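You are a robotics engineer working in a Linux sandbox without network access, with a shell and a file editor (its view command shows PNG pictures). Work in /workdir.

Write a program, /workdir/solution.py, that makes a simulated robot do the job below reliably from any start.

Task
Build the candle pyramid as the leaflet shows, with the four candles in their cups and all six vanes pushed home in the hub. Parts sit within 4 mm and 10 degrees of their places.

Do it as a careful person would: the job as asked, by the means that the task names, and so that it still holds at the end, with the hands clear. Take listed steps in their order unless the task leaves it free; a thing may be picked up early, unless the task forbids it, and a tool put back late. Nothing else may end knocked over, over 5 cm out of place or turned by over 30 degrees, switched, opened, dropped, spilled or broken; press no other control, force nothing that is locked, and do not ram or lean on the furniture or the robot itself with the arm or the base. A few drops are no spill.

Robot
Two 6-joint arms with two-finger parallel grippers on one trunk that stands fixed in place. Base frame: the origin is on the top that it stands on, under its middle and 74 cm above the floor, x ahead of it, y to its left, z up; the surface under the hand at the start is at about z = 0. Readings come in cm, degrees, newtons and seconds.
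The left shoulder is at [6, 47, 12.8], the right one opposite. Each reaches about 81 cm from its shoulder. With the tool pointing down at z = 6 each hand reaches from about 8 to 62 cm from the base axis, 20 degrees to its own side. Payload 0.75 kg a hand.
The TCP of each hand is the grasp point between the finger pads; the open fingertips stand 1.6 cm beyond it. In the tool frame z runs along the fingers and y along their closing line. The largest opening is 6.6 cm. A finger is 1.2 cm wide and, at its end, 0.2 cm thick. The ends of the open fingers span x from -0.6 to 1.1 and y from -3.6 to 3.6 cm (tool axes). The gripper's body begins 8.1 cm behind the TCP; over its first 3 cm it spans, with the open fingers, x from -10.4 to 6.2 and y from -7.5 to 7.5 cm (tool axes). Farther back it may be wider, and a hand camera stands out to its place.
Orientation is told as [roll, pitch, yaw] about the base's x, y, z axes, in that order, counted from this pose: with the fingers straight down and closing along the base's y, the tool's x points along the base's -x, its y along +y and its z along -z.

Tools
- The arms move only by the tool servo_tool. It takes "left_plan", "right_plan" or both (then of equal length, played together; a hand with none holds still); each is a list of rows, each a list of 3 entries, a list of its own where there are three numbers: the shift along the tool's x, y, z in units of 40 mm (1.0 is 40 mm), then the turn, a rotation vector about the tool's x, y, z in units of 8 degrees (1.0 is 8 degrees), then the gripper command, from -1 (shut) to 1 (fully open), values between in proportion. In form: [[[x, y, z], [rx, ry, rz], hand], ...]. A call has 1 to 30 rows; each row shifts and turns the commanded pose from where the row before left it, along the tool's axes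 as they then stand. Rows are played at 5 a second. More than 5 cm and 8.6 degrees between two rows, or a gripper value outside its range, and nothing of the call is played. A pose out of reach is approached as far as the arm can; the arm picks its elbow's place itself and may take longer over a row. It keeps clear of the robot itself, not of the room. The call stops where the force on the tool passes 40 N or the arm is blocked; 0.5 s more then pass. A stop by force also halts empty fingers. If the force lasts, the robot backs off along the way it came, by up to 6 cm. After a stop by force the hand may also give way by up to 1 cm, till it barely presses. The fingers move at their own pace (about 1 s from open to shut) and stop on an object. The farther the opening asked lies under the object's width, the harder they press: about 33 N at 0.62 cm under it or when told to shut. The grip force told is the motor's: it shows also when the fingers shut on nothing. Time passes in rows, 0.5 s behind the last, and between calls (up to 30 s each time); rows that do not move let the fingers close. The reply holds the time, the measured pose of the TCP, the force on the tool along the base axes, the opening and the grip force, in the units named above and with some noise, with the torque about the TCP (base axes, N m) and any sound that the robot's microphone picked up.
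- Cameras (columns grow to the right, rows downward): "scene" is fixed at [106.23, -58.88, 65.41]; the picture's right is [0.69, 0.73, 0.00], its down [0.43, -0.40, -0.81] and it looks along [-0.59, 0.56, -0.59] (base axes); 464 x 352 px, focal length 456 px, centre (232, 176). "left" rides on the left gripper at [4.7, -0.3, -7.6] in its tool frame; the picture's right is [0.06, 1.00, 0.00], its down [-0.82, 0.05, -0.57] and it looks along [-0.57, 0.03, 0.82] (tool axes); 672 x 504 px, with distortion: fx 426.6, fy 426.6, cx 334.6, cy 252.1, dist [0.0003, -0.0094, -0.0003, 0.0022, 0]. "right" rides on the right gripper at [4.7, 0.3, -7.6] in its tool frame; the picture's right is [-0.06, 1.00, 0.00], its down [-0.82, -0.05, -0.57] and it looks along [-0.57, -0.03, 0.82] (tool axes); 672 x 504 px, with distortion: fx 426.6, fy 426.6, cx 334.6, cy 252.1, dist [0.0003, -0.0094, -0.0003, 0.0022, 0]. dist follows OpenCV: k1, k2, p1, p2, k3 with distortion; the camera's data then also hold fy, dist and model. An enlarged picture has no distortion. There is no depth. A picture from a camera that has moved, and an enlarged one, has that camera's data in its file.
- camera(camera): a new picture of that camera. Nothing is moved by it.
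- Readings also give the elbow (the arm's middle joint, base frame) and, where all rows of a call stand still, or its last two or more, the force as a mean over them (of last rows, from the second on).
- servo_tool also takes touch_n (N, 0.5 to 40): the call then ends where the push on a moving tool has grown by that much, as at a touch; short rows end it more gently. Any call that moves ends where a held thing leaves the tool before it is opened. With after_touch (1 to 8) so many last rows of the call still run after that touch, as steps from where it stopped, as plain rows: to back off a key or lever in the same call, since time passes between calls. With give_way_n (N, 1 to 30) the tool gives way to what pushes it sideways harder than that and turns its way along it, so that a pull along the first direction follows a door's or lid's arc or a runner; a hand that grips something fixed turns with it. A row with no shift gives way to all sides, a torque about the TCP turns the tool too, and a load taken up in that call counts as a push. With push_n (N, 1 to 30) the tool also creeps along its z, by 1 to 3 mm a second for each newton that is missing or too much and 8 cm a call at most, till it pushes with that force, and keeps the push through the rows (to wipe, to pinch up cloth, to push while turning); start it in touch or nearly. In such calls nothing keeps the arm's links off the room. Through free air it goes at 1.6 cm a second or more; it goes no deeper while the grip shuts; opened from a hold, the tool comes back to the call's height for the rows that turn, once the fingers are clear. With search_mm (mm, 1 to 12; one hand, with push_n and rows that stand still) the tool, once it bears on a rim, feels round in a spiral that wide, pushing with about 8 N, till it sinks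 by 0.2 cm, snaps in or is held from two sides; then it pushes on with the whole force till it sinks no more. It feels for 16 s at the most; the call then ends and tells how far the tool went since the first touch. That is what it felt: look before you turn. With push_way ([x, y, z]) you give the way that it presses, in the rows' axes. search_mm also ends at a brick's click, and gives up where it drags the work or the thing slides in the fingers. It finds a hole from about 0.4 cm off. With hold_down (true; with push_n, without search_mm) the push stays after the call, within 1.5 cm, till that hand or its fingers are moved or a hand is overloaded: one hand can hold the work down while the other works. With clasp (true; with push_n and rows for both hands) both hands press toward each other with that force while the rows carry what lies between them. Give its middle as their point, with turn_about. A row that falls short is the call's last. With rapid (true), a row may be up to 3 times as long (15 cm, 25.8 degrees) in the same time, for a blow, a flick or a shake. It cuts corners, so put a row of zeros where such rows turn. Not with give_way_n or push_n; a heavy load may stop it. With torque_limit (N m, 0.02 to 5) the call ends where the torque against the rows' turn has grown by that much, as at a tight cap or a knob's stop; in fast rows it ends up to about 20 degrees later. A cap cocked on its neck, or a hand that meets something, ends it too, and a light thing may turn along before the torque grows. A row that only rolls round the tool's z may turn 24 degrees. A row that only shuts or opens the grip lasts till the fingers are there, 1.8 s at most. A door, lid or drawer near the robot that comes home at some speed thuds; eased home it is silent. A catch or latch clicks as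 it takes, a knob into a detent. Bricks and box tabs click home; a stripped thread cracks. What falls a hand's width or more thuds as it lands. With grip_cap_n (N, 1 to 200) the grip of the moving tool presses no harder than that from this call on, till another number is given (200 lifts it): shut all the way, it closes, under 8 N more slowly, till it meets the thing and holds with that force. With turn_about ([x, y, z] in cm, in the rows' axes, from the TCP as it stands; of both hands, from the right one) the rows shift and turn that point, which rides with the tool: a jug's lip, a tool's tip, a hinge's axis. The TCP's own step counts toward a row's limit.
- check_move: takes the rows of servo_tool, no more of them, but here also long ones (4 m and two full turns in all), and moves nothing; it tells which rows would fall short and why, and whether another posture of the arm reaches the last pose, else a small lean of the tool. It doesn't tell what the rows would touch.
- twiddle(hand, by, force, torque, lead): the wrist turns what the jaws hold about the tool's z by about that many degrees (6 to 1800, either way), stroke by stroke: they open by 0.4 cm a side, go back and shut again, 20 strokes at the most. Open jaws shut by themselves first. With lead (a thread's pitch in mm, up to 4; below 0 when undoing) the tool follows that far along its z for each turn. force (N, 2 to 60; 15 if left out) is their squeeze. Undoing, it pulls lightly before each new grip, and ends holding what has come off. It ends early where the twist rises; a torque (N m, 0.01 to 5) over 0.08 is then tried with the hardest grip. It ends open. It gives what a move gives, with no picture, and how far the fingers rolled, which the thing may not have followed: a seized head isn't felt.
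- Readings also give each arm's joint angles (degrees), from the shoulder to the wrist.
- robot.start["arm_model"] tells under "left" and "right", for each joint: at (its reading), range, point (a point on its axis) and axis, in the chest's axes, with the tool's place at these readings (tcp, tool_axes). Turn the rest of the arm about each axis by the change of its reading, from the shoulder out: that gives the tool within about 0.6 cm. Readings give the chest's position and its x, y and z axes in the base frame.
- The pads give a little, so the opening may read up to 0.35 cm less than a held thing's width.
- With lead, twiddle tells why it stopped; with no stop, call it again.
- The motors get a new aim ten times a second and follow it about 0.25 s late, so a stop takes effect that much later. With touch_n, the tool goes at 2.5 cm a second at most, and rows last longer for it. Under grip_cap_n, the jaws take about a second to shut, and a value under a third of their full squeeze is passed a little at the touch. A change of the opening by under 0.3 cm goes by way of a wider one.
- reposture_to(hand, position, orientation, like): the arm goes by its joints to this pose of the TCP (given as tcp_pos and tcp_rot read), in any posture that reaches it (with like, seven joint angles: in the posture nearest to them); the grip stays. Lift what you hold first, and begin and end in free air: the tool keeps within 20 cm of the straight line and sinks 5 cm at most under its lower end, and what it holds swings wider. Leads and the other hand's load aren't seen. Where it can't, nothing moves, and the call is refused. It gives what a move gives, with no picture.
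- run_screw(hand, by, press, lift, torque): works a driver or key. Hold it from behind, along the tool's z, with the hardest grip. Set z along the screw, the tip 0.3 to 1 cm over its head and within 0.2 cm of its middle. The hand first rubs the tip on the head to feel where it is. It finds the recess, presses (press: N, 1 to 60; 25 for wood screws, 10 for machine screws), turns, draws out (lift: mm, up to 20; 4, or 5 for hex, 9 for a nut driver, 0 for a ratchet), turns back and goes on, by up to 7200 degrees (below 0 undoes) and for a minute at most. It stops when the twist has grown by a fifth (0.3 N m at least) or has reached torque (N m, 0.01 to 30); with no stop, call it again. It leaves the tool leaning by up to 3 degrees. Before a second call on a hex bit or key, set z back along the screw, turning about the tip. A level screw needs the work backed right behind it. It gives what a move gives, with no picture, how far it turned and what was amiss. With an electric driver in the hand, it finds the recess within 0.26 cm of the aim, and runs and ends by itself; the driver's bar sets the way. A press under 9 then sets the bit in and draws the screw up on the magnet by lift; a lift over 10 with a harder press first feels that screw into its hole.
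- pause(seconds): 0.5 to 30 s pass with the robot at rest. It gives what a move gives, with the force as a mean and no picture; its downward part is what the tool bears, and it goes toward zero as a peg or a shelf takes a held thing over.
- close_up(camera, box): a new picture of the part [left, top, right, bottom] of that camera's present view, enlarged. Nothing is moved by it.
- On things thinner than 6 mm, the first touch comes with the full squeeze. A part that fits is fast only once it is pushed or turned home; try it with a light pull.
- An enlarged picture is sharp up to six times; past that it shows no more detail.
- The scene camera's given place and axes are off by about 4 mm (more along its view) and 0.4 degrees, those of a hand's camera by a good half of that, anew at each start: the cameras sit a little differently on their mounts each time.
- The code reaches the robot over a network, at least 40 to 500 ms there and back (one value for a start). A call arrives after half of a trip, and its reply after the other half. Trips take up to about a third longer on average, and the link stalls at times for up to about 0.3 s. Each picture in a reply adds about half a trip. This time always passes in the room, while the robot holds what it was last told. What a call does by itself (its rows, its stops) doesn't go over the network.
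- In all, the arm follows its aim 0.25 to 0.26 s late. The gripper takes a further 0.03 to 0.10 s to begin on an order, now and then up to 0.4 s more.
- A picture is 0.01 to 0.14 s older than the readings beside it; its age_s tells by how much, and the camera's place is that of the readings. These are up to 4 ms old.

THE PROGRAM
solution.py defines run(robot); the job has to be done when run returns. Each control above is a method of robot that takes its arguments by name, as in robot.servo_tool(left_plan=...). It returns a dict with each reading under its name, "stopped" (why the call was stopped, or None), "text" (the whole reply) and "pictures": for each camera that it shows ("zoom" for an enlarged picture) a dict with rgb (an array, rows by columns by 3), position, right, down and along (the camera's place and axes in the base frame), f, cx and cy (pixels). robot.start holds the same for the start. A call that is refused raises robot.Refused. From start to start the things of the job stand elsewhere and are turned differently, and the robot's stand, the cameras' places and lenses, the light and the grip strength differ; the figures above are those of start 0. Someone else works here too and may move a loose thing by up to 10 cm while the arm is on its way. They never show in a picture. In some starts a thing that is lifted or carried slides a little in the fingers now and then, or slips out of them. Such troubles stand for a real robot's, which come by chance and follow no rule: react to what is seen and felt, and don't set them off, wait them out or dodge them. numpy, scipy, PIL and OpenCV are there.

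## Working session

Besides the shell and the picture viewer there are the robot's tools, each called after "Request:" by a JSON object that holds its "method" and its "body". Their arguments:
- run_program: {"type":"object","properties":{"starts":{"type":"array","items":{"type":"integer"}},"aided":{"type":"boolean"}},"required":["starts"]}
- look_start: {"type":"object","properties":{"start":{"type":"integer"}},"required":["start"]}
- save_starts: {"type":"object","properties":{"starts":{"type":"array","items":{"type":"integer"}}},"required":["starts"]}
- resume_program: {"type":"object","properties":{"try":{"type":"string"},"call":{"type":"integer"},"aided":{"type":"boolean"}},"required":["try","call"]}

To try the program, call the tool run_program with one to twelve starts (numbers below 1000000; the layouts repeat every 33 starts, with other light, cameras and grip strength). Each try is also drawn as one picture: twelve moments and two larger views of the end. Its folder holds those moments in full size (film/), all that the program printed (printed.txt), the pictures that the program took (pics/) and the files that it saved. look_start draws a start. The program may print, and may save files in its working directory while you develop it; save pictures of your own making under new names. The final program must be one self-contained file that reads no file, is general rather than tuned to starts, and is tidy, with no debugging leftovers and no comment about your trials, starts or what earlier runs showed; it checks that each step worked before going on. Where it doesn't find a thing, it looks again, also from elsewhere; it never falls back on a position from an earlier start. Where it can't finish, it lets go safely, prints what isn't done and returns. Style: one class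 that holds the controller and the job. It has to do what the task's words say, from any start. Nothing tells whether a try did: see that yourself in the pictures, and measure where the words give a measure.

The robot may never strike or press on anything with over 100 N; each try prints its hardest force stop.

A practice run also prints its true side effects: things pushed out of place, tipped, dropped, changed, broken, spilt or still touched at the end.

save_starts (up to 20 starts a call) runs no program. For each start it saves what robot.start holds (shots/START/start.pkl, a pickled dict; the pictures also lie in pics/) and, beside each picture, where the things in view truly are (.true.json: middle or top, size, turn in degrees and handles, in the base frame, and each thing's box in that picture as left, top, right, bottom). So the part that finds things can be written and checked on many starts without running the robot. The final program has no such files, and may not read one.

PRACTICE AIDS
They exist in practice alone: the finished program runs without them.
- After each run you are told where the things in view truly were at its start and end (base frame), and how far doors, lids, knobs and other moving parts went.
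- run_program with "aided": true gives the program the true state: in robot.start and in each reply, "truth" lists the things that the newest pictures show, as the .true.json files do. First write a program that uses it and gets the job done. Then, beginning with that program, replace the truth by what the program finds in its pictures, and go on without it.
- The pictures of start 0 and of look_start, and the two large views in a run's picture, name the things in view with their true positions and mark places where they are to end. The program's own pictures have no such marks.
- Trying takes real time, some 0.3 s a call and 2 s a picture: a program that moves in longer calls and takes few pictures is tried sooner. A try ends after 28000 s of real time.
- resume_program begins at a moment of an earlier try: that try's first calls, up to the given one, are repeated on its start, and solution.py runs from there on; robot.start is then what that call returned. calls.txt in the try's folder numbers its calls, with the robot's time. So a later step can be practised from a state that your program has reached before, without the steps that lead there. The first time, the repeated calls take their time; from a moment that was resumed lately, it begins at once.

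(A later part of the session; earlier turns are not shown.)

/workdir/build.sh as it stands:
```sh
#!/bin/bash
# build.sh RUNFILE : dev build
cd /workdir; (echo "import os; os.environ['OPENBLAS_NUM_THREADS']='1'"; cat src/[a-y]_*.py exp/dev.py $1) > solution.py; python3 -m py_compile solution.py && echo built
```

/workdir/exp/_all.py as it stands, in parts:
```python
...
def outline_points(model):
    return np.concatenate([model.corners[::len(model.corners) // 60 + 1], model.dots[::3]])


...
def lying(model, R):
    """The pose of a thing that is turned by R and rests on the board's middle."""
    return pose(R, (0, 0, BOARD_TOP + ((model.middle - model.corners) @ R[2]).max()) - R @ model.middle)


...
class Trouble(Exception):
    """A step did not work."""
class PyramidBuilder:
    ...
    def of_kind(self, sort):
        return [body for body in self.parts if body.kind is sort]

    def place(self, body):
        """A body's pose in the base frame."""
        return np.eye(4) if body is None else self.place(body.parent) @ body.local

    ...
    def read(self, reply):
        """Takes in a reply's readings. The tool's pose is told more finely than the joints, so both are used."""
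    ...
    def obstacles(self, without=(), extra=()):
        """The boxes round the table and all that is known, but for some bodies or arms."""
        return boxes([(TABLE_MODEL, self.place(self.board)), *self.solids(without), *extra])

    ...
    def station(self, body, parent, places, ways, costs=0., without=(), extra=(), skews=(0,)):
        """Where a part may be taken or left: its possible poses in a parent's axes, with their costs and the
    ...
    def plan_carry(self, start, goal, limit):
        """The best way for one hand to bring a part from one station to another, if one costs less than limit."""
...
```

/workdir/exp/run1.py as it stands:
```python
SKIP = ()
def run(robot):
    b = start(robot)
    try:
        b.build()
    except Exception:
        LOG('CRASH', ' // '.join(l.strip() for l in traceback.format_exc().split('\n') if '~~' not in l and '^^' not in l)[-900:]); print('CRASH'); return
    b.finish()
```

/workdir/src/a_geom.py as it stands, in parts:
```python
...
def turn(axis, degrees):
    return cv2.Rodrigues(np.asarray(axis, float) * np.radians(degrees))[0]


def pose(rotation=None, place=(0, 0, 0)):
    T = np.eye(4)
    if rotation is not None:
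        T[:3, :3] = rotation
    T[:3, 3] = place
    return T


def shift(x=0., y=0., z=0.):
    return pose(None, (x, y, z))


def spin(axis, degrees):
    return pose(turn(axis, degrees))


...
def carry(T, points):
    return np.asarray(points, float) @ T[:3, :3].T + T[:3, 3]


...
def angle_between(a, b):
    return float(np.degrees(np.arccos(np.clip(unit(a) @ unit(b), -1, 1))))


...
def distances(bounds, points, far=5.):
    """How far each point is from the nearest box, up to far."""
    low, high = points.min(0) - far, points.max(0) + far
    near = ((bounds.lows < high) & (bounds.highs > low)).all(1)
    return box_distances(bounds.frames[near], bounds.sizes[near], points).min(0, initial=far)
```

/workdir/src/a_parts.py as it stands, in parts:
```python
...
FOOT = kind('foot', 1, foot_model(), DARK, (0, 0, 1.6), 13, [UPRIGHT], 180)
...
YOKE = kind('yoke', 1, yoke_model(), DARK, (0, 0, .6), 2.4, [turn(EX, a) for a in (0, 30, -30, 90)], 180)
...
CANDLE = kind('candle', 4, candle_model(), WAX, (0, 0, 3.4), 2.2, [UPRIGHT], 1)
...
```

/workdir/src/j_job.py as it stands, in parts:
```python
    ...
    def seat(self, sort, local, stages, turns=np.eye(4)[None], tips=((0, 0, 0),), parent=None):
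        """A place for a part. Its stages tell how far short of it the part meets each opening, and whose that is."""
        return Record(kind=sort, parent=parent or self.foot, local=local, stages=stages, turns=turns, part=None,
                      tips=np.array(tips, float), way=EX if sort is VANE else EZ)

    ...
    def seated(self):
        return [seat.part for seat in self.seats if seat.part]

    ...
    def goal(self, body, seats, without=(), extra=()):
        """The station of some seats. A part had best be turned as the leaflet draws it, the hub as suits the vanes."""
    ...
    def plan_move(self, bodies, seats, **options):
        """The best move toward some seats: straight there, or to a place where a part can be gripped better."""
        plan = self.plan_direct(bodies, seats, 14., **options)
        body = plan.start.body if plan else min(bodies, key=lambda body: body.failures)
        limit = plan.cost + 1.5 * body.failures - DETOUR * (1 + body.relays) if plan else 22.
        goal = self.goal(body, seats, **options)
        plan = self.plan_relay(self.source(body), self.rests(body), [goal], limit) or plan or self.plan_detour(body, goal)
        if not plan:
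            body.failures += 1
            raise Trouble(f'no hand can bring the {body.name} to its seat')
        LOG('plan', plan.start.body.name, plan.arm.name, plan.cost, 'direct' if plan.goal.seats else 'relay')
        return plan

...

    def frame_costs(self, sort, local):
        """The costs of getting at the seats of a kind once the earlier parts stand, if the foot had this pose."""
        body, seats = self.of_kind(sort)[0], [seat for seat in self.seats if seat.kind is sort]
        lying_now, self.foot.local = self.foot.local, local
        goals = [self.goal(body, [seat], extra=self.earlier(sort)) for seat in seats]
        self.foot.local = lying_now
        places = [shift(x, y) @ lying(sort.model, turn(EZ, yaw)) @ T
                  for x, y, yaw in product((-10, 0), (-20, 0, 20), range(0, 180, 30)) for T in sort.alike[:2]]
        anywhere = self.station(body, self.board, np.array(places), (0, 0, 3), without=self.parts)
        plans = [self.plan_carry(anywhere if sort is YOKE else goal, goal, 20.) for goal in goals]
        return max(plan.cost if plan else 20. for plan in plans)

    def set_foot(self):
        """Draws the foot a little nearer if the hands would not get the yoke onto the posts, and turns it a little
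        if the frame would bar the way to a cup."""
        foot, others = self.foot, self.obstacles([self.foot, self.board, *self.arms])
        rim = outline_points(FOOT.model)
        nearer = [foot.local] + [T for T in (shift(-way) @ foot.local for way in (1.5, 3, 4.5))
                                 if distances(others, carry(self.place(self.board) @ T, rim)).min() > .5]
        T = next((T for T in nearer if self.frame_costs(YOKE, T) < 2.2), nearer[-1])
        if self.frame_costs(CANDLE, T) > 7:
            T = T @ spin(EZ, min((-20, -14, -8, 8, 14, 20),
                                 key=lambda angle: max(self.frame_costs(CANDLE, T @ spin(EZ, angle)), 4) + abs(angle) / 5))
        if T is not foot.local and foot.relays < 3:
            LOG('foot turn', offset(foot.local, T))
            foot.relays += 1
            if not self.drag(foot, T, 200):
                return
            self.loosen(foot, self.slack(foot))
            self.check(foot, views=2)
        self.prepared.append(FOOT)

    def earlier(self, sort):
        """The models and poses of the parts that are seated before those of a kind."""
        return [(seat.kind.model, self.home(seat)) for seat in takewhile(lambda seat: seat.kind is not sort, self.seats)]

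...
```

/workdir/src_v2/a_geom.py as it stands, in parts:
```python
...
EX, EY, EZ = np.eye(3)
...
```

```bash
cd /workdir && cat src/f_plan.py src/g_move.py
```

```text
    # ------------------------------------------------------------ planning

    def postures(self, arm, T):
        """The joint readings at which the hand truly has this pose, or each of these."""
        return joint_angles(arm.shoulder, inverse(arm.base.local) @ T @ inverse(arm.hand.local)) - arm.offsets

    def hand_pose(self, arm, q):
        return arm.base.local @ tool_pose(arm.shoulder, q + arm.offsets) @ arm.hand.local

    def obstacles(self, without=(), extra=()):
        """The boxes round the table and all that is known, but for some bodies or arms."""
        return boxes([(TABLE_MODEL, self.place(self.board)), *self.solids(without), *extra])

    def spaces(self, arm, q, gap, bounds):
        """How far from the boxes the hand's points are in a posture; the links' space counts as the palm's."""
        frames = joint_frames(arm.shoulder, q + arm.offsets)
        points = carry(arm.base.local @ frames[-1] @ arm.hand.local, hand_points(gap))
        fingers = 2 * len(FINGER_POINTS)
        spaces = np.r_[distances(bounds, points[:fingers], 3), distances(bounds, points[fingers:], 3.5)]
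        links = np.concatenate([carry(frames[1], UPPER_ARM_POINTS), carry(frames[3], FOREARM_POINTS)])
        spaces[-1] = min(spaces[-1], distances(bounds, carry(arm.base.local, links), 8).min() - LINK_RADIUS)
        return spaces

    def clearance(self, arm, q, gap, bounds, load=None):
        """The least room to spare round an arm in a posture; load gives points of a thing in its hand."""
        room = (self.spaces(arm, q, gap, bounds) - HAND_ROOM).min()
        return room if load is None else min(room, distances(bounds, carry(self.hand_pose(arm, q), load), 3).min())

    def route(self, arm, goal):
        """A few postures that lead to the goal on straight lines in the joints, clear of everything and, away
        from both ends, above whatever may lie on the board. None if there are none."""
        bounds, gap = self.obstacles([arm, arm.held]), max(arm.gap, arm.opening)
        load = arm.held and carry(arm.held.local, outline_points(arm.held.model))
        lows = np.concatenate([hand_points(gap)[::7], load if arm.held else np.zeros((1, 3))])
        hands = [self.hand_pose(arm, q) for q in (arm.q, goal)]
        ends = [carry(hand, lows) for hand in hands]
        rooms = [self.clearance(arm, q, gap, bounds, load) for q in (arm.q, goal)]

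        def allowed(q, care):
            points = carry(self.hand_pose(arm, q), lows)
            aways = [norm((points - end)[:, :2], axis=1).max() for end in ends]
            height = min(9.5, *(end[:, 2].min() - .5 + .45 * care * max(away - 3, 0) for end, away in zip(ends, aways)))
            room = min(1.8 * care, *(min(r - .1, .7 * care * r) + .15 * care * away for r, away in zip(rooms, aways)))
            return points[:, 2].min() > height and self.clearance(arm, q, gap, bounds, load) > room

        def free(a, b, care):
            count = int(travel(b - a) / 2) + 1
            return all(allowed(a + (b - a) * k / count, care) for k in sorted(range(1, count + 1), key=lambda k: k % 5))

        seeds = [arm.q, goal, (arm.q + goal) / 2]
        raised = [shift(z=up) @ hand @ shift(z=-back) for hand in hands for up, back in ((5, 0), (11, 0), (3, 6))]
        nodes = seeds[:2] + [np.clip(q + lift, JOINT_LOW, JOINT_HIGH) for q in seeds for lift in LIFTS]
        nodes += [q for q in self.postures(arm, np.array(raised)) if np.isfinite(strain(q))]
        for care in (1, 1, .7, .45):
            queue, paths = [(0., 0., 0, 0)], {}
            while queue:
                _, length, node, before = heapq.heappop(queue)
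                if node in paths or (node and not free(nodes[before], nodes[node], care)):
                    continue
                paths[node] = paths.get(before, []) + [nodes[node]]
                if node == 1:
                    return paths[1][1:]
                for k, q in enumerate(nodes):
                    longer = length + travel(q - nodes[node]) + 6
                    heapq.heappush(queue, (longer + travel(goal - q), longer, k, node))
            LOG('route is hard', arm.name, care, np.array(rooms), len(paths))
            strays = self.random.normal((0, -12, 10, 0, 5, 0), (10, 12, 15, 15, 15, 20), (6, 3, 6))
            nodes += list(np.clip(seeds + strays, JOINT_LOW, JOINT_HIGH).reshape(-1, 6))
        return None

    def station(self, body, parent, places, ways, costs=0., without=(), extra=(), skews=(0,)):
        """Where a part may be taken or left: its possible poses in a parent's axes, with their costs and the
        ways (base frame) along which it leaves or arrives. Fingers that come at a skew turn it as they shut."""
        places, skews = np.repeat(places, len(skews), 0), np.tile(skews, len(places))
        poses = self.place(parent) @ places
        return Record(body=body, places=places, poses=poses, seats=None, options={},
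                      skews=skews, skewed=np.array([spin(EZ, skew) for skew in skews]) @ poses,
                      ways=np.broadcast_to(ways, (len(places), 3)), costs=np.zeros(len(places)) + costs,
                      bounds=self.obstacles([body, *self.arms, *without], extra))

    def roughly_clear(self, hands, bounds):
        """Which of many hand poses are worth a closer check."""
        clear = np.ones(len(hands), bool)
        for *middle, radius in HAND_BALLS[::-1]:
            points = hands[clear, :3, :3] @ middle + hands[clear, :3, 3]
            clear[clear] = distances(bounds, points, radius + .1) > radius if len(points) else False
        return clear

    def options(self, arm, station, grips):
        """The costs of having the hand at each grip of a part at each pose of a station, room aside."""
        if (arm, id(grips)) not in station.options:
            costs = np.full((len(station.poses), len(grips.poses)), np.inf, np.float32)
            for ks, gs in np.array_split(np.indices(costs.shape).reshape(2, -1), costs.size // 40000 + 1, 1):
                hands = hand_for(station, ks, grips, gs)
                wrists = hands[:, :3] @ (0, 0, -HAND_LENGTH, 1)
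                keep = (norm(wrists - arm.shoulder, axis=1) < 62) & (wrists[:, 2] > 4)
                keep &= ~grips.hooks[gs] | (station.poses[ks, 2, 2] > .7)
                keep[keep] = np.isfinite(strain(self.postures(arm, hands[keep])))
                keep[keep] = self.roughly_clear(hands[keep], station.bounds)
                ks, gs, hands = ks[keep], gs[keep], hands[keep]
                stops = hands, hands @ shift(z=-BACK_OFF), hands.copy()
                stops[2][:, :3, 3] += station.ways[ks]
                postures = np.array([self.postures(arm, T) for T in stops])
                strains, smooth = strain(postures), np.abs(postures - postures[0]).max((0, 2), initial=0) < 65
                failed = sum(norm((hands - T) * (2, 2, 2, 1), axis=(1, 2)) < 1.2 for T in station.body.shunned)
                costs[ks, gs] = np.where(smooth, (strains.max(0) + strains[0]) / 2 + 1.5 * failed, np.inf) + station.costs[ks]
            station.options[arm, id(grips)] = Record(costs=costs, checked=set(), grips=grips)
        return station.options[arm, id(grips)]

    def cramp(self, arm, station, k, grips, grip):
        """The cost of what little room a hand has that comes to a part at one pose of a station and goes its way."""
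        hand, gap = hand_for(station, k, grips, grip), opening_for(station, k, grips, grip)
        own, way, ease = boxes([(station.body.model, station.poses[k])]), station.ways[k], np.inf
        for back in (0, 1.2, 2.6, BACK_OFF):
            T = hand @ shift(z=-back)
            if not grips.hooks[grip]:
                ease = min(ease, 2 * (distances(own, carry(T, hand_points(gap)), 2) / HAND_ROOM).min())
            if ease < grips.least:
                return np.inf
            ease = min(ease, (self.spaces(arm, self.postures(arm, T), gap, station.bounds) / HAND_ROOM).min())
        for part in np.linspace(1, 0, int(norm(way) / 2) + 2, endpoint=False):
            if ease < grips.least:
                return np.inf
            q = self.postures(arm, shift(*way * part) @ hand)
            ease = min(ease, (self.spaces(arm, q, grips.widths[grip], station.bounds) / HAND_ROOM).min())
        if station.skews[k]:
            points = carry(hand @ inverse(grips.poses[grip]), outline_points(station.body.model))
            points[:, 2] = np.maximum(points[:, 2], BOARD_TOP + .6)
            ease = min(ease, distances(station.bounds, points).min() * 8)
        return 4 * max(1 - ease / 4.5, 0) ** 2 if ease >= grips.least else np.inf

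    def easiest(self, arm, station, grips, grip, limit):
        """The cheapest of a station's poses for a grip, with its cost; the room is checked only as far as needed."""
        options = self.options(arm, station, grips)
        costs = options.costs[:, grip]
        while True:
            k = costs.argmin()
            if costs[k] >= limit or (k, grip) in options.checked:
                return k, float(costs[k])
            costs[k] += self.cramp(arm, station, k, grips, grip)
            options.checked.add((k, grip))

    def plan_carry(self, start, goal, limit):
        """The best way for one hand to bring a part from one station to another, if one costs less than limit."""
        grips, plan = start.body.kind.grips, None
        for arm in self.arms:
            takes = self.options(arm, start, grips).costs.min(0) + grips.costs
            if takes.min() >= limit:
                continue
            puts = self.options(arm, goal, grips).costs.min(0) + np.where(grips.seats | (not goal.seats), 0, np.inf)
            for grip in np.argsort(takes + puts):
                if takes[grip] + puts[grip] >= limit:
                    break
                i, take = self.easiest(arm, start, grips, grip, limit - puts[grip] - grips.costs[grip])
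                take += grips.costs[grip]
                if take + puts[grip] < limit:
                    k, put = self.easiest(arm, goal, grips, grip, limit - take)
                    if take + put < limit:
                        limit = take + put
                        plan = Record(arm=arm, start=start, first=i, goal=goal, last=k, grip=grip, cost=limit)
        return plan

    def rests(self, body, extra=(), as_it_lies=False):
        """Stations on the board where a part can be put down for the time being, those for both hands first.

        It is to lie as such parts usually do, or also as it does now. The yoke may be left to fall flat."""
        sort, board, found, given = body.kind, self.place(self.board), [], []
        bounds = boxes([(other.model, self.relative(other, self.board)) for other in self.parts + [self.stand]
                        if other.known and other is not body])
        turns = [turn(EZ, yaw) @ sort.rests[0] for yaw in range(0, sort.period if sort is VANE else min(sort.period, 180), 30)]
        if as_it_lies and (body.local @ sort.alike)[:, 2, :3].dot(sort.rests[0][2]).max() < .9:
            turns += [turn(EZ, yaw) @ body.local[:3, :3] for yaw in range(0, 360, 30)]
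        for way, R in enumerate(turns):
            outline = carry(lying(sort.model, R), outline_points(sort.model))
            for x, y in product(np.arange(-14, 13, 1.5), np.arange(-16, 37, 1.5)):
                points = outline + (x, y, 0)
                room = distances(bounds, points).min()
                if room > .8 and (np.abs(points[:, :2] - (0, 11)) < (15.5, 28)).all():
                    far = max(norm(carry(board, (x, y, 0)) - arm.shoulder) for arm in self.arms)
                    found.append((max(far - 66, 0) + 1.5 * (5 - room) + 4 * max(1.8 - room, 0), way, x, y))
        leans = (0, 50, -50) if sort is YOKE else (0,)
        for _, way, x, y in sorted(found):
            if all(way != other or norm((x - a, y - b)) > 2.5 for other, a, b in given):
                given.append((way, x, y))
                places = [shift(x, y) @ lying(sort.model, turns[way] @ turn(EX, lean)) @ sort.alike for lean in leans]
                costs = np.repeat(np.abs(leans) / 8, len(sort.alike))
                yield self.station(body, self.board, np.concatenate(places), (0, 0, 3), costs, extra=extra)

    def plan_relay(self, start, rests, goals, limit):
        """The move that brings a part to a rest with a better grip for some goal, if both moves cost less than limit."""
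        plan = None
        for count, rest in enumerate(rests):
            if limit < 1.5 or count > np.interp(limit, (3, 5, 10, 22, 25), (4, 25, 120, 160, 500)):
                break
            first = self.plan_carry(start, rest, limit)
            for goal in goals if first else ():
                second = self.plan_carry(rest, goal, limit - first.cost)
                if second:
                    plan, plan.then, limit = first, second, first.cost + second.cost - .3
        return plan

    def plan_detour(self, body, goal, extra=()):
        """The first of up to three moves that bring a part to a goal from wherever and however it lies."""
        start = self.source(body, skews=SKEWS)
        onward = (rest for rest in islice(self.rests(body, extra), 200) if self.plan_carry(rest, goal, 10.))
        return self.plan_relay(start, self.rests(body, extra, True), [goal, *islice(onward, 10)], 25.)

    # ------------------------------------------------------------ moving

    def rows(self, arm, aims):
        """The servo's rows that take an arm's command through these postures."""
        rows = []
        for q in aims:
            whole = offset(*tool_pose(arm.shoulder, np.array([arm.aim, q])))
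            count = int(max(norm(whole[:3]) / 4.2, np.degrees(norm(whole[3:])) / 7.5)) + 1
            poses = tool_pose(arm.shoulder, np.linspace(arm.aim, q, count + 1))
            for step in map(offset, poses, poses[1:]):
                rows.append([(step[:3] / 4).tolist(), (np.degrees(step[3:]) / 8).tolist(), 2 * arm.opening / WIDEST - 1])
            arm.aim = q
        return rows

    def play(self, arm, aims, **options):
        """Commands an arm through some postures, and notices if it is stopped or loses what it holds."""
        if arm.adrift:
            self.anchor(arm)
        rows = self.rows(arm, aims)
        for first in range(0, len(rows), 30):
            arm.adrift = True
            stopped = self.read(self.robot.servo_tool(**{arm.name + '_plan': rows[first:first + 30]}, **options))['stopped']
            arm.adrift = bool(stopped)
            self.feel_loads()
            if stopped:
                raise Trouble(f'a move was stopped: {stopped}')

    def feel_loads(self):
        for arm in self.arms:
            if arm.held and arm.gap < .35:
                body, arm.held, arm.opening, arm.adrift = arm.held, None, arm.release, True
                self.lose(body)
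                for _ in range(2):
                    self.read(self.robot.servo_tool(**{arm.name + '_plan': [[[0] * 3, [0] * 3, 2 * arm.opening / WIDEST - 1]]}))
                raise Trouble(f'the {body.name} slipped out of the fingers')

    def neutral(self, arm):
        """The command under which an arm stays where it is without pushing."""
        return arm.q - lag(arm.q, 0) - arm.bias

    def anchor(self, arm):
        """Sends an arm to where it is, so that its command is known exactly again."""
        arm.aim, arm.adrift = self.neutral(arm), False
        T = tool_pose(arm.shoulder, arm.aim)
        self.read(self.robot.reposture_to(hand=arm.name, position=T[:3, 3].tolist(), orientation=told_turn(T),
                                          like=self.reply[arm.name + '_joint angles']))

    def follow(self, arm, postures, learning=.15):
        """Takes the joints through some postures; each is commanded ahead by its sag and its friction. A share of
        what is missed at the end goes into later commands."""
        aims, reached, way = [], arm.q, np.zeros(6)
        for q in postures:
            moves = np.abs(q - reached) > .06
            way, reached = np.where(moves, np.sign(q - reached), way), np.where(moves, q, reached)
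            aims.append(q - lag(q, way) - arm.bias)
        self.play(arm, aims)
        arm.bias += learning * np.clip(arm.q - reached, -1, 1)

    def go(self, arm, goal, insist=True):
        """Takes an arm to a posture by a clear way; if need be, the other arm is parked first."""
        path = self.route(arm, goal) if np.isfinite(goal).all() else None
        if path is None and insist and not self.other(arm).held:
            self.park(self.other(arm), insist=False)
            return self.go(arm, goal, insist=False)
        if path is None:
            raise Trouble(f'the {arm.name} arm finds no clear way')
        postures = []
        for a, b in zip([arm.q] + path, path):
            steps = np.linspace(0, 1, int(travel(b - a) / 2.7) + 4)[1:, None]
            postures += list(a + (b - a) * (steps - .12 * np.sin(2 * np.pi * steps)))
        self.follow(arm, postures)

    def trace(self, arm, poses, learning=.15):
        """Takes the hand through some poses that lie near each other."""
        postures = self.postures(arm, np.array(poses))
        if not ((np.abs(np.diff(postures, axis=0, prepend=[arm.q])) < 25).all()
                and (postures > JOINT_LOW - 9).all() and (postures < JOINT_HIGH + 4).all()):
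            raise Trouble(f'the {arm.name} arm cannot go straight there')
        self.follow(arm, postures, learning)

    def slide(self, arm, T, step=.8, learning=.15):
        """Takes the hand to a pose on a straight line."""
        start = self.place(arm.hand)
        whole = offset(start, T)
        parts = np.linspace(0, 1, int(max(norm(whole[:3]), 12 * norm(whole[3:])) / step) + 2)[1:]
        self.trace(arm, [start @ nudge(whole * part) for part in parts], learning)

    def home_in(self, arm, T, back, points, across, within, tries=3):
        """Takes the hand to a pose, again and again from a little way back, till some of its points are no
        farther off than within; across weighs the directions."""
        for count in range(tries):
            if count:
                self.slide(arm, shift(*back) @ T, learning=0)
            self.slide(arm, T, .4, learning=.5 / (1 + count / 2))
            misses = (carry(self.place(arm.hand), points) - carry(T, points)) @ across
            LOG('  home_in', misses[0])
            if norm(misses, axis=1).max() < within:
                break

    def set_fingers(self, arm, opening, force=200):
        if arm.adrift:
            self.anchor(arm)
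        arm.opening = opening
        self.play(arm, [arm.aim], grip_cap_n=force)

    def park(self, arm, insist=True):
        goal = self.postures(arm, pose(aim(-20 * arm.side, 80), (28, 36 * arm.side, 30)))
        if travel(goal - arm.q) > 4:
            self.go(arm, goal, insist)

    def reach(self, arm, poses):
        """Takes the hand to the first of some poses that it is going to work at, with the other arm out of the way."""
        other, postures = self.other(arm), self.postures(arm, np.array(poses))
        bounds = boxes(self.arm_solids(other))
        if np.isfinite(postures).all() and min(self.spaces(arm, q, WIDEST, bounds).min() for q in postures) < 3:
            self.park(other)
        self.go(arm, postures[0])

    def viewpoints(self, arm, spots, subjects, doubt=np.eye(3), way=EZ):
        """Postures in which an arm's camera shows some spots, the best first: those with a free view that leaves
        the least of a doubt about their place across a way."""
        middle, eye = spots.mean(0), arm.camera.local[:3, 3]
        spots = np.concatenate([spots + 1.2 * side for side in (*np.eye(3), *-np.eye(3))])
        hands = np.array([pose(aim(azimuth, slope + 17), middle - aim(azimuth, slope)[:, 2] * distance) @ shift(*-eye)
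                          for azimuth in range(-135, 136, 15) for slope in (10, 22, 35, 50) for distance in (27, 34, 42)])
        postures = self.postures(arm, hands)
        solids, bounds = self.solids([arm, *subjects]), self.obstacles([arm])
        across, rated = np.eye(3) - np.outer(way, way), []
        for q, hand, cost in zip(postures, hands, strain(postures)):
            if cost < 3 and hand[2, 3] > 12:
                place = carry(hand, eye)
                ray = unit(middle - place)
                shown = 1 - hidden(spots - place, gather_slices([(model, shift(*-place) @ T) for model, T in solids])).mean()
                left = np.linalg.inv(np.linalg.inv(doubt) + shown ** 2 * (np.eye(3) - .99 * np.outer(ray, ray)) / .025 ** 2)
                rated.append((np.sqrt(np.trace(across @ left)) * 50 + 3 * (1 - shown) + cost / 3 + travel(q - arm.q) / 80, q))
        for _, q in sorted(rated, key=lambda pair: pair[0]):
            if self.spaces(arm, q, WIDEST, bounds).min() >= 3:
                yield q

    def observe(self, arm, tried, *wanted):
        """Takes an arm to the best of its viewpoints that it has not tried yet. False if there is none."""
        fresh = (q for q in self.viewpoints(arm, *wanted) if all(travel(q - old) > 10 for old in tried))
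        for q in islice(fresh, 4):
            tried.append(q)
            if travel(q - arm.q) < 4:
                return True
            if self.route(arm, q):
                self.go(arm, q, insist=False)
                return True
        return False
```

```bash
cd /workdir && cat src/h_find.py src/i_hand.py src/z_run.py
```

```text
    # ------------------------------------------------------------ making sure of things

    def middle(self, body):
        return carry(self.place(body), body.model.middle)

    def rotor(self):
        return [body for body in self.of_kind(VANE) if body.seat]

    def unseat(self, body):
        if body.seat:
            body.seat.part = None
        body.stuck_in, body.seat = body.seat, None
        self.attach(body, self.board)

    def lose(self, body):
        """Gives up a part's place; the camera that put it there has to be surer to put it there again."""
        LOG('LOST', body.name, self.middle(body))
        for vane in self.rotor() if body is self.hub else ():
            self.lose(vane)
        self.unseat(body)
        self.refuted.append((body.kind, body.finder, carry(body.local, body.model.middle)))
        body.known, body.stuck_in = False, None

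    def check(self, body, views=1, seen=None):
        """Looks at a part from one side after another, till it is seen more often than missed. False if it is not there."""
        seen, tried = list(seen or self.look(self.scene, [body])), []
        for arm in sorted(self.arms, key=lambda arm: norm(self.middle(body) - arm.shoulder)) * 2:
            unsure = -3 < seen.count(True) - seen.count(False) < views
            if unsure and not arm.held and self.observe(arm, tried, self.middle(body)[None], [body]):
                seen += self.look(arm.camera, [body])
        return seen.count(True) >= seen.count(False)

    def find_rotor(self, camera):
        """Follows the hub round; as its sockets look alike, the vanes tell which of them is which."""
        hub = self.hub
        self.loosen(hub, self.slack(hub) + spread(0, (0, 0, 10)))
        view = self.picture(camera, self.middle(hub) + [(x, y, z) for x, y, z in product((-10, 10), (-10, 10), (-3, 3))])
        if self.track(view, camera, hub):
            def score(T):
                hub.local = T
                fits = [self.try_fit(view, camera, vane, slack=self.slack(vane) / 2) for vane in self.rotor()]
                return sum(max(fit.score - .6, 0) for fit in fits if fit)

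            turns = hub.local @ spins(60)
            scores = [score(turns[0]) + .1]
            if scores[0] < .2 * len(self.rotor()) + .05:
                scores += [score(T) for T in turns[1:]]
            hub.local = turns[np.argmax(scores)]
            LOG('rotor', np.array(scores), heading(self.place(hub)[:3, 0]))
            for vane in self.rotor():
                self.track(view, camera, vane)

    def search_all(self, view, camera, region):
        """Looks for all missing parts: where the board holds them ready, in the next seats, and lying about."""
        for sort in KINDS:
            seats = [seat for seat in self.open_seats() if seat.kind is sort]
            for T in STORES.get(sort.name, []) + [inverse(self.place(self.board)) @ self.home(seat) for seat in seats]:
                for body in self.missing(sort)[:1]:
                    self.adopt(view, camera, sort, [self.try_place(view, camera, body, T, False)], .72)
        for thorough in (False, True):
            for sort in KINDS:
                self.search(view, camera, sort, region, thorough)

    def find_missing(self, scene=True):
        """Searches with the scene camera, and then with the hands' cameras from one place after another."""
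        foot, tried = self.foot.local, []
        if scene and not all(body.known for body in self.parts):
            for arm in self.arms:
                self.park(arm)
            self.search_all(self.panorama(), self.scene, WORK_PLACE)
        for (x, y), arm in product(((0, 6), (0, 28), (12, 12), (-14, 14), (8, 38)), self.arms):
            spot = np.array([(x, y * arm.side, 2.)])
            wanted = not all(body.known for body in self.parts)
            if wanted and not arm.held and self.observe(arm, tried, carry(self.place(self.board), spot), []):
                view = self.picture(arm.camera)
                for body in self.parts:
                    if body.known and norm(self.relative(body, self.board)[:3, 3] - spot) < 22:
                        self.track(view, arm.camera, body)
                self.search_all(view, arm.camera, spot + list(product((-17, 17), (-17, 17), (-2, 6))))
        if self.seats and foot[:3, 0] @ self.foot.local[:3, 0] < 0:
            self.foot.local = self.foot.local @ spin(EZ, 180)

    def census(self):
        """Checks on every part, and finds those that are no longer where they were."""
        for arm in self.arms:
            self.park(arm)
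        if self.hub.seat:
            self.find_rotor(self.scene)
        view, doubtful = self.panorama(), []
        for body in self.parts:
            if body.known and body.parent.name != 'hand':
                self.stir(body, .15)
                doubtful += [body] * (self.track(view, self.scene, body) is False or body.failures >= 1)
        for body in doubtful:
            self.stir(body, min(body.failures, 2))
            if body.known and not self.check(body, views=1 + (body.failures >= 1)):
                self.lose(body)
                if body is self.foot:
                    self.find_missing()
        self.find_missing()

    def misfit(self, body, seat):
        """How far a part is from sitting well in a seat; up to 1 is well. The hub tells it for the shaft that it hides."""
        if body.kind is SHAFT and self.hub.seat:
            return abs(self.relative(self.hub, self.foot)[2, 3] - HUB_HEIGHT) / .36
        poses = inverse(self.home(seat)) @ self.place(body) @ body.kind.alike
        return min(max(norm(carry(T, seat.tips) - seat.tips, axis=1).max() / .36, angle_between(T[:3, 2], EZ) / 9)
                   for T in poses)

    def review(self, bodies):
        """Checks that seated parts sit well. One that does not is to be seated anew, unless it carries others."""
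        bodies = [body for body in bodies if not (body.kind is SHAFT and self.hub.seat)]
        for body in bodies:
            self.loosen(body, self.slack(body) / 4)
        looks = [self.look(camera, bodies) for camera in (self.scene, self.left.camera, self.right.camera)]
        for body, seen in zip(bodies, zip(*looks)):
            if not body.seat or (True in seen and self.misfit(body, body.seat) < 1):
                continue
            LOG('review', body.name, seen, self.misfit(body, body.seat))
            if body.kind in (HUB, VANE):
                self.find_rotor(self.scene)
            self.loosen(body, self.slack(body))
            if not self.check(body, views=3):
                self.lose(body)
                raise Trouble(f'the {body.name} has left its seat')
            carries = any(seat.part and body in bearers for seat in self.seats for _, bearers in seat.stages)
            if self.misfit(body, body.seat) > 1 and not carries:
                self.unseat(body)
                raise Trouble(f'the {body.name} does not sit well')

    # ------------------------------------------------------------ handling a part

    def grasp(self, plan, force):
        """Shuts the fingers on a part as planned. False if it has been moved, so that a new plan is needed."""
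        arm, body = plan.arm, plan.start.body
        grips, planned = body.kind.grips, self.place(body)
        tool = plan.tool = inverse(planned) @ hand_for(plan.start, plan.first, grips, plan.grip)
        arm.opening = arm.release = opening_for(plan.start, plan.first, grips, plan.grip)
        self.reach(arm, [planned @ tool @ shift(z=-back) for back in (BACK_OFF, 0)])
        self.loosen(body, self.slack(body) / 3)
        seen = [self.look(camera, [body])[0] for camera in (arm.camera, self.scene)]
        if seen.count(True) <= seen.count(False) and not self.check(body, seen=seen):
            self.lose(body)
            raise Trouble(f'the {body.name} is not where it was')
        hand = self.place(body) @ tool
        moved = offset(planned @ tool, hand)
        LOG('moved', moved[:3], np.degrees(moved[3:]))
        if norm(moved[:3]) > 1 or norm(moved[3:]) > .17:
            return False
        if seen.count(True) <= seen.count(False):
            self.reach(arm, [hand @ shift(z=-back) for back in (BACK_OFF, 0)])
            self.look(arm.camera, [body])
            hand = self.place(body) @ tool
        back, tips = -.7 * hand[:3, 2], [(.4, 0, 1.7)]
        self.home_in(arm, hand @ shift(z=-3), back, tips, np.eye(3), .3, tries=2)
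        self.home_in(arm, hand, back, tips, np.eye(3), .2, tries=4)
        if abs(plan.start.skews[plan.first]) > 20:
            self.set_fingers(arm, 0, 6)
        self.set_fingers(arm, 0, force)
        LOG('gripped', body.name, arm.gap, grips.widths[plan.grip], self.reply[arm.name + '_finger_force'], plan.start.skews[plan.first])
        if not -.4 < arm.gap - grips.widths[plan.grip] < .3:
            body.shunned, body.finder = body.shunned + [hand], None
            self.open_hand(arm)
            raise Trouble(f'the fingers did not get a good hold of the {body.name}')
        return True

    def take(self, plan):
        """Picks a part up as planned. False if it has been moved."""
        arm, body = plan.arm, plan.start.body
        if not self.grasp(plan, GRIP_FORCE.get(body.name, 200)):
            return False
        held = body.kind.grips.poses[plan.grip]
        expected, axes = self.place(body) @ plan.tool @ inverse(held), twists(held)
        local = inverse(self.place(arm.hand)) @ expected
        self.put(body, arm.hand, shift(y=-(local @ held)[1, 3]) @ local, axes @ spread((.15, .03, .15), (2, 4, 2)) @ axes.T)
        arm.held, arm.source, arm.tries, body.stuck_in = body, expected, 0, None
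        arm.hooked = body.kind.grips.hooks[plan.grip]
        gripping = self.place(arm.hand)
        self.slide(arm, shift(*plan.start.ways[plan.first]) @ gripping)
        seen = self.look(arm.camera, [body])
        if not seen[0] and not self.check(body, seen=seen + self.look(self.scene, [body])):
            self.slide(arm, gripping, learning=0)
            self.let_go(arm, self.board)
            raise Trouble(f'the {body.name} does not lie in the fingers as it should')
        return True

    def open_hand(self, arm):
        """Opens the fingers and draws them back; the hand leans a little where the arm is too short for that."""
        self.set_fingers(arm, arm.release)
        ends = self.place(arm.hand) @ shift(z=-BACK_OFF) @ [spin(EY, lean) for lean in (0, 4, -4, 8, -8)]
        self.slide(arm, ends[np.argmax(self.postures(arm, ends)[:, 2] > JOINT_LOW[2] - 4)])

    def let_go(self, arm, parent):
        """Leaves the held part to a parent, and draws the hand back."""
        body, arm.held = arm.held, None
        self.attach(body, parent)
        self.loosen(body, spread(.12, 2.5))
        self.open_hand(arm)

    def best_place(self, arm, station):
        """Which of a station's poses suits the part as it lies in the hand; None if none does."""
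        grips = grip_table([[(inverse(arm.held.local), (0, 0, 0, 1), arm.gap, arm.release, 0, arm.hooked)]])
        grips.least = 0
        k, cost = self.easiest(arm, station, grips, 0, 30)
        return k if cost < 30 else None

    def put_down(self, arm, stations=()):
        """Puts the held part down at the first of these stations that suits, or else at any free place."""
        body = arm.held
        source = self.station(body, None, arm.source[None], (0, 0, 3))
        choices = ((station, self.best_place(arm, station)) for station in chain(stations, islice(self.rests(body), 200), [source]))
        T = next((station.poses[k] for station, k in choices if k is not None), arm.source)
        self.reach(arm, [shift(z=height) @ T @ inverse(body.local) for height in (3, 0)])
        self.loosen(body, self.slack(body) / 3)
        self.loosen(self.board, spread((0, 0, .03), 0))
        for camera in (arm.camera, self.scene):
            self.look(camera, [body])
        self.home_in(arm, shift(z=.6) @ T @ inverse(body.local), EZ / 2, [(0, 0, 0)], np.eye(3), .3, tries=2)
        self.slide(arm, shift(z=-.25) @ T @ inverse(body.local), .3, learning=0)
        self.let_go(arm, self.board)
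        body.finder = None
        if True not in [self.look(camera, [body])[0] for camera in (arm.camera, self.scene)] and not self.check(body):
            self.lose(body)
            self.find_missing()

    def home(self, seat):
        """Where a seat's part belongs, going by the parts that carry it."""
        T = self.place(seat.parent) @ seat.local
        bearers = seat.stages[0][1]
        if seat.kind not in (YOKE, SHAFT, HUB) or not all(body.seat for body in bearers):
            return T
        if seat.kind is YOKE:
            ends = [(0, 0, TENON), (0, 0, POST_LENGTH - TENON)]
            a, b = (max(carry(self.place(post), ends), key=lambda end: end[2]) for post in bearers)
            return pose(tilt(T[:3, 0], (a - b) * np.sign((a - b) @ T[:3, 0])) @ T[:3, :3], (a + b) / 2)
        bearing = carry(self.place(self.foot), (0, 0, 1.6))
        return pose(tilt(T[:3, 2], self.middle(bearers[0]) - bearing), bearing) @ shift(*-bearing) @ T

    def way_out(self, seat):
        return self.home(seat)[:3, :3] @ seat.way

    def hand_at(self, arm, seat, height):
        """The hand's pose that has the held part this far short of its seat."""
        return self.home(seat) @ shift(*seat.way * height) @ inverse(arm.held.local)

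    def shortfall(self, body, seat):
        """How far a part is short of its seat, and how far off the way to it."""
        misses = carry(inverse(self.home(seat)) @ self.place(body), seat.tips) - seat.tips
        heights = misses @ seat.way
        return heights.max(), norm(misses - np.outer(heights, seat.way), axis=1).max()

    def watch(self, arm, seat, stage, within, first=False):
        """Looks at a held part and what it is to enter, from more and more sides, till it is known to about within
        how they stand to each other. The other hand's camera helps; at first it has to come and look."""
        body, helper, (height, bearers) = arm.held, self.other(arm), stage
        spots, way = carry(self.home(seat), seat.tips + height * seat.way), self.way_out(seat)
        shown = [body] + [bearer for bearer in bearers if bearer.kind is YOKE]
        points = np.concatenate([carry(self.place(member), member.model.corners) for member in shown] + [spots + 2.5, spots - 2.5])
        bodies, tried = [*bearers, body], [] if first else [helper.q]

        def look(*cameras):
            for camera in cameras:
                self.look(camera, bodies, points)
            rates = [self.spot_rates(body, bearer, self.middle(bearer) if bearer.kind is YOKE else
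                                     min(spots, key=lambda spot: norm(spot - self.middle(bearer)))) for bearer in bearers]
            return max((rate @ self.doubt @ rate.T for rate in rates), key=np.trace)

        for member in bodies:
            self.stir(member, .1 if member is self.foot else .25)
        doubt = look(arm.camera, self.scene, *[helper.camera] * (not first))
        for count in range(4):
            LOG('  doubt', np.sqrt(np.diag(doubt)))
            along = way @ doubt @ way
            if tried and max(np.trace(doubt) - along, 2 * along) < (within * (1 + count / 3)) ** 2:
                return
            if self.observe(helper, tried, spots, bodies, doubt, way):
                before, doubt = doubt, look(helper.camera)
                if np.trace(doubt) > 1.5 * np.trace(before):
                    doubt = look(arm.camera, self.scene)
        LOG('  doubt!', np.sqrt(np.diag(doubt)))
        if np.trace(doubt) > .4 ** 2:
            raise Trouble(f'the {body.name} cannot be seen well enough at its seat')

    def enter(self, arm, seat, stage):
        """Aims the held part at an opening and tries it lightly, again and again till it is seen to have gone in."""
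        body, height = arm.held, stage[0]
        for count in range(8):
            way, tips = self.way_out(seat), carry(body.local, seat.tips)
            self.slide(arm, self.hand_at(arm, seat, height + .9))
            if count % 2 == 0 and (count or stage is not seat.stages[0]) or (count and seat.kind is VANE):
                self.watch(arm, seat, stage, .05 if count else .065)
            self.home_in(arm, self.hand_at(arm, seat, height + .35), way / 2, tips, np.eye(3) - np.outer(way, way), .13, 4)
            self.slide(arm, self.hand_at(arm, seat, height - .6), .3, learning=0)
            LOG('peck', body.name, height, np.array(self.shortfall(body, seat)), self.reply[arm.name + '_contact_force'])
            if self.shortfall(body, seat)[0] < height - .25:
                self.watch(arm, seat, stage, .16)
                LOG('seen', np.array(self.shortfall(body, seat)))
                short, aside = self.shortfall(body, seat)
                if short < height - .25 and aside < .35:
                    return
        raise Trouble(f'the {body.name} does not go in')

    def insert(self, arm, seat):
        """Brings the held part into a seat, pushes it home, and lets go once it is seen to be there."""
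        body, clear = arm.held, seat.stages[0][0] + 1.5
        self.reach(arm, [self.hand_at(arm, seat, clear), self.hand_at(arm, seat, 0)])
        self.watch(arm, seat, seat.stages[0], .06, first=True)
        outside = self.place(arm.hand)
        try:
            for stage in seat.stages:
                self.enter(arm, seat, stage)
            for count in range(4):
                if count:
                    self.slide(arm, self.hand_at(arm, seat, self.shortfall(body, seat)[0] + .3), .3, learning=0)
                self.slide(arm, self.hand_at(arm, seat, -.3), .3, learning=0)
                self.watch(arm, seat, seat.stages[-1], .16)
                LOG('in', np.array(self.shortfall(body, seat)), self.reply[arm.name + '_contact_force'])
                if self.shortfall(body, seat)[0] < .22:
                    break
            else:
                raise Trouble(f'the {body.name} does not go home')
        except Trouble:
            self.slide(arm, outside) if arm.held else self.open_hand(arm)
            raise
        seat.part, body.seat = body, seat
        self.let_go(arm, seat.parent)

    def turn_rotor(self, angle):
        """Turns the hub by one of its vanes, whose blade lies loosely between the open fingers."""
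        centre, gap, lead = self.middle(self.hub), 4.4, 7 * np.sign(angle)
        turns = np.r_[np.linspace(0, angle + lead, int(abs(angle) / 4) + 4), angle + lead / 2, angle]
        around, choices = self.obstacles([*self.arms, self.hub, *self.rotor()]), []
        for vane, arm, pitch, share in product(self.rotor(), self.arms, (35, 50, 65, 80), (1, .5)):
            tip = carry(self.place(vane), (5.9 - 1 / np.tan(np.radians(pitch)), 0, 0)) - 1.3 * EZ - centre
            poses = [pose(aim(heading(-tip) + angle / 2 + share * (a - angle / 2), pitch), centre + turn(EZ, a) @ tip)
                     @ shift(-.37, 0, -1.72) for a in turns]
            poses = [poses[0] @ shift(z=-BACK_OFF), *poses, poses[-1] @ shift(z=-BACK_OFF)]
            postures = self.postures(arm, np.array(poses))
            if np.abs(np.diff(postures, axis=0)).max() < 20:
                choices.append((strain(postures).max() + travel(postures[0] - arm.q) / 60 - share, arm, poses, postures))
        for cost, arm, poses, postures in sorted(choices, key=lambda choice: choice[0]):
            rooms = chain((self.clearance(arm, q, gap, self.obstacles(self.arms)) for q in postures[1:2]),
                          (self.clearance(arm, q, gap, around) - 1 for q in postures[::2]))
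            if cost < 12 and all(room > .15 for room in rooms):
                LOG('turn', angle, arm.name, cost)
                arm.opening = gap
                self.reach(arm, poses[::2])
                self.home_in(arm, poses[0] @ shift(z=1), -poses[0][:3, 2], [(0, 0, 1.7)], np.eye(3), .35, tries=2)
                self.slide(arm, poses[1])
                self.hub.local = self.hub.local @ spin(EZ, angle)
                self.trace(arm, poses[2:-1])
                self.slide(arm, poses[-1])
                return self.find_rotor(self.scene)
        raise Trouble('no hand gets at a vane to turn the hub')

    def lean(self):
        """How the hub's middle stands beside the foot's axis, in the foot's axes."""
        return carry(self.relative(self.hub, self.foot), self.hub.model.middle)[:2]

    def drag(self, body, local, force):
        """Grips a body where it stands, and draws it to a pose nearby in its parent's axes. False if it does not."""
        way = self.place(body.parent)[:3, :3] @ (local - body.local)[:3, 3]
        station = self.station(body, body, body.kind.alike, way)
        plan = self.plan_carry(station, station, 25.)
        if not plan or not self.grasp(plan, force):
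            return False
        hand, body.local = self.relative(plan.arm.hand, body), local
        self.slide(plan.arm, self.place(body) @ hand, .3)
        self.open_hand(plan.arm)
        return True

    def straighten(self):
        """Draws the loose frame upright by the hub, which stays down on the shaft; a little farther for its play."""
        self.straightened += 1
        self.find_rotor(self.scene)
        self.drag(self.hub, shift(*-.15 * unit(self.lean()), HUB_HEIGHT) @ spin(EZ, heading(self.hub.local[:3, 0])), 8)
        for body in self.parts:
            self.loosen(body, self.slack(body) * (4 if body.kind in (POST, YOKE, SHAFT) else .5))
        self.review(self.seated())


def run(robot):
    builder = PyramidBuilder(robot)
    try:
        builder.build()
    finally:
        builder.finish()
```

```bash
cd /workdir && cat exp/edit.py && cat exp/seq.py && cat > /tmp/e1.py <<'EOF'
exec(open('/workdir/exp/edit.py').read())
s = open('/workdir/src/j_job.py').read()
a = s.index('    def frame_costs(self')
b = s.index('        if T is not foot.local and foot.relays < 3:')
new = '''    def frame_costs(self, sort, local):
        """The cost of getting at the open seats of a kind once the earlier parts stand, if the foot had this pose."""
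        body = min(self.of_kind(sort), key=lambda body: bool(body.seat))
        seats = [seat for seat in self.seats if seat.kind is sort and not seat.part]
        lying_now, self.foot.local = self.foot.local, local
        goals = [self.goal(body, [seat], extra=self.earlier(sort)) for seat in seats]
        self.foot.local = lying_now
        places = [shift(x, y) @ lying(sort.model, turn(EZ, yaw)) @ T
                  for x, y, yaw in product((-10, 0), (-20, 0, 20), range(0, 180, 30)) for T in sort.alike[:2]]
        anywhere = self.station(body, self.board, np.array(places), (0, 0, 3), without=self.parts)
        plans = [self.plan_carry(anywhere if sort is YOKE else goal, goal, 20.) for goal in goals]
        return max((plan.cost if plan else 20. for plan in plans), default=0.)

    def set_foot(self):
        """Turns the foot a little if the frame would bar the way to a cup, and draws it a little nearer if the
        hands would not get the yoke onto the posts."""
        foot, T = self.foot, self.foot.local
        if self.frame_costs(CANDLE, T) > 7:
            T = min((T @ spin(EZ, angle) for angle in (-8, 8, -14, 14, -20, 20)),
                    key=lambda T: max(self.frame_costs(CANDLE, T), 4) + angle_between(T[:3, 0], foot.local[:3, 0]) / 5)
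        others = self.obstacles([foot, self.board, *self.seated(), *self.arms])
        rim = carry(self.place(self.board) @ T, outline_points(FOOT.model))
        nearer = [T] + [shift(-way) @ T for way in (1.5, 3, 4.5) if distances(others, rim - way * EX).min() > .5]
        T = next((T for T in nearer if self.frame_costs(YOKE, T) < 2.2), nearer[-1])
'''
s = s[:a] + new + s[b:]
s = s.replace('''        if not plan:
            body.failures += 1
            raise Trouble(f'no hand can bring''', '''        if not plan:
            body.failures, self.prepared = body.failures + 1, [sort for sort in self.prepared if sort is not FOOT]
            raise Trouble(f'no hand can bring''')
open('/workdir/src/j_job.py', 'w').write(s)
EOF
python3 /tmp/e1.py && ./build.sh exp/run1.py && cd exp && (time FOOT=58.2,-4.6,-110 python3 seq.py 28) 2>&1 | tail -40
```

```text
import re
def sub(f,a,b,n=1):
    f = f if '/' in f else f'/workdir/src/{f}.py'
    s=open(f).read(); assert s.count(a)>=1,(f,a); open(f,'w').write(s.replace(a,b,n))
# offline sequence test of the planner with ideal execution
from reach import *
import lib,resource
class Out(list):
    def append(s,x):
        list.append(s,x)
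        if os.environ.get('V'): print(x,round(time.time()-t0),flush=True)
OUT=Out()
lib.LOG=lambda *a:None
class Ideal(PyramidBuilder):
    def park(s,arm,insist=True): s.set_joints(arm,s.postures(arm,pose(aim(-20*arm.side,80),(28,36*arm.side,30))))
    def go(s,arm,goal,insist=True):
        t=time.time();p=s.route(arm,goal)
        if not p: OUT.append('NOROUTE')
        elif time.time()-t>4: OUT.append(f'(route{time.time()-t:.0f}s)')
        s.set_joints(arm,goal)
    def trace(s,arm,poses,learning=0):
        q=s.postures(arm,poses[-1])
        if not np.isfinite(q).all(): OUT.append('NOSLIDE');return
        s.set_joints(arm,q)
    def set_fingers(s,arm,opening,force=0): arm.opening=opening;arm.gap=opening or s.width-.1
    def look(s,c,bodies,points=None): return [True]*len(bodies)
    def watch(s,*a,**k): pass
    def review(s,*a): pass
    def census(s): OUT.append('TROUBLE:'+str(s.last_trouble))
    def find_rotor(s,c): pass
    def enter(s,arm,seat,stage): s.slide(arm,s.hand_at(arm,seat,stage[0]))
    def let_go(s,arm,parent):
        b=arm.held;super().let_go(arm,parent)
        if b.seat: b.local=b.seat.local
        else: b.local=shift(z=.25)@b.local
    def take(s,p):
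        b=p.start.body;s.width=b.kind.grips.widths[p.grip];p.arm.gap=b.kind.grips.gaps[p.grip]
        x=f'{b.name[:2]}{p.arm.name[0].upper()}{p.cost:.0f}'+('' if p.goal.seats else '>')
        if p.goal.seats and b.kind in (POST,TURNTABLE) and p.goal.costs[p.last]>.1: x+='*'
        x+=(f'k{p.start.skews[p.first]}' if p.start.skews[p.first] else '')+'h'*int(b.kind.grips.hooks[p.grip])+('!' if not p.goal.seats and p.goal.costs[p.last]>.1 else '')
        OUT.append(x);return super().take(p)
    def check(s,*a,**k): return True
    def drag(s,b,T,f): OUT.append(f'foot{heading((inverse(b.local)@T)[:3,0]):+.0f}');OUT.append(f'{T[0,3]-b.local[0,3]:.1f}');s.width=2.2;return super().drag(b,T,f)
    def turn_rotor(s,a): OUT.append(f'{a:+.0f}');super().turn_rotor(a)
for i in map(int,sys.argv[1:]):
    b=setup(i);b.__class__=Ideal;t0=time.time();OUT.clear()
    V=[p for p in b.of_kind(VANE) if p.known]
    for p in b.missing(VANE):
        xs=np.array([v.local[:2,3] for v in b.of_kind(VANE) if v.known]);far=[v for v in V if v.local[0,3]>xs[:,0].min()+5] 
        c=[shift(y=d)@v.local for v in far for d in (6.2,-6.2)]+[shift(14,6.2)@v.local for v in V]
        b.put(p,b.board,next(T for T in c if not b.overlaps(p,T)),PLAY)
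    b.robot.Refused=Trouble
    if os.environ.get('FOOT'): x,y,a=eval(os.environ['FOOT']);b.foot.local=inverse(b.board.local)@shift(x,y,1.4)@spin(EZ,a)
    for a in b.arms: b.park(a)
    b.plan_seats();b.build()
    print(i,' '.join(OUT),f'{time.time()-t0:.0f}s {resource.getrusage(0).ru_maxrss>>10}MB','' if not b.open_seats() else 'UNDONE',flush=True)
built
28 foot+20 -3.0 yoL1> tuR1 poR2 poR3 yoR2 shR3 caR0> caL4 caR1 caR2 caR0 huR1 vaL1 -60 vaL2 -60 vaL1 -60 vaL1 -60 vaL2 -60 vaL3 94s 139MB 

real	1m36.843s
user	1m35.559s
sys	0m1.036s
```

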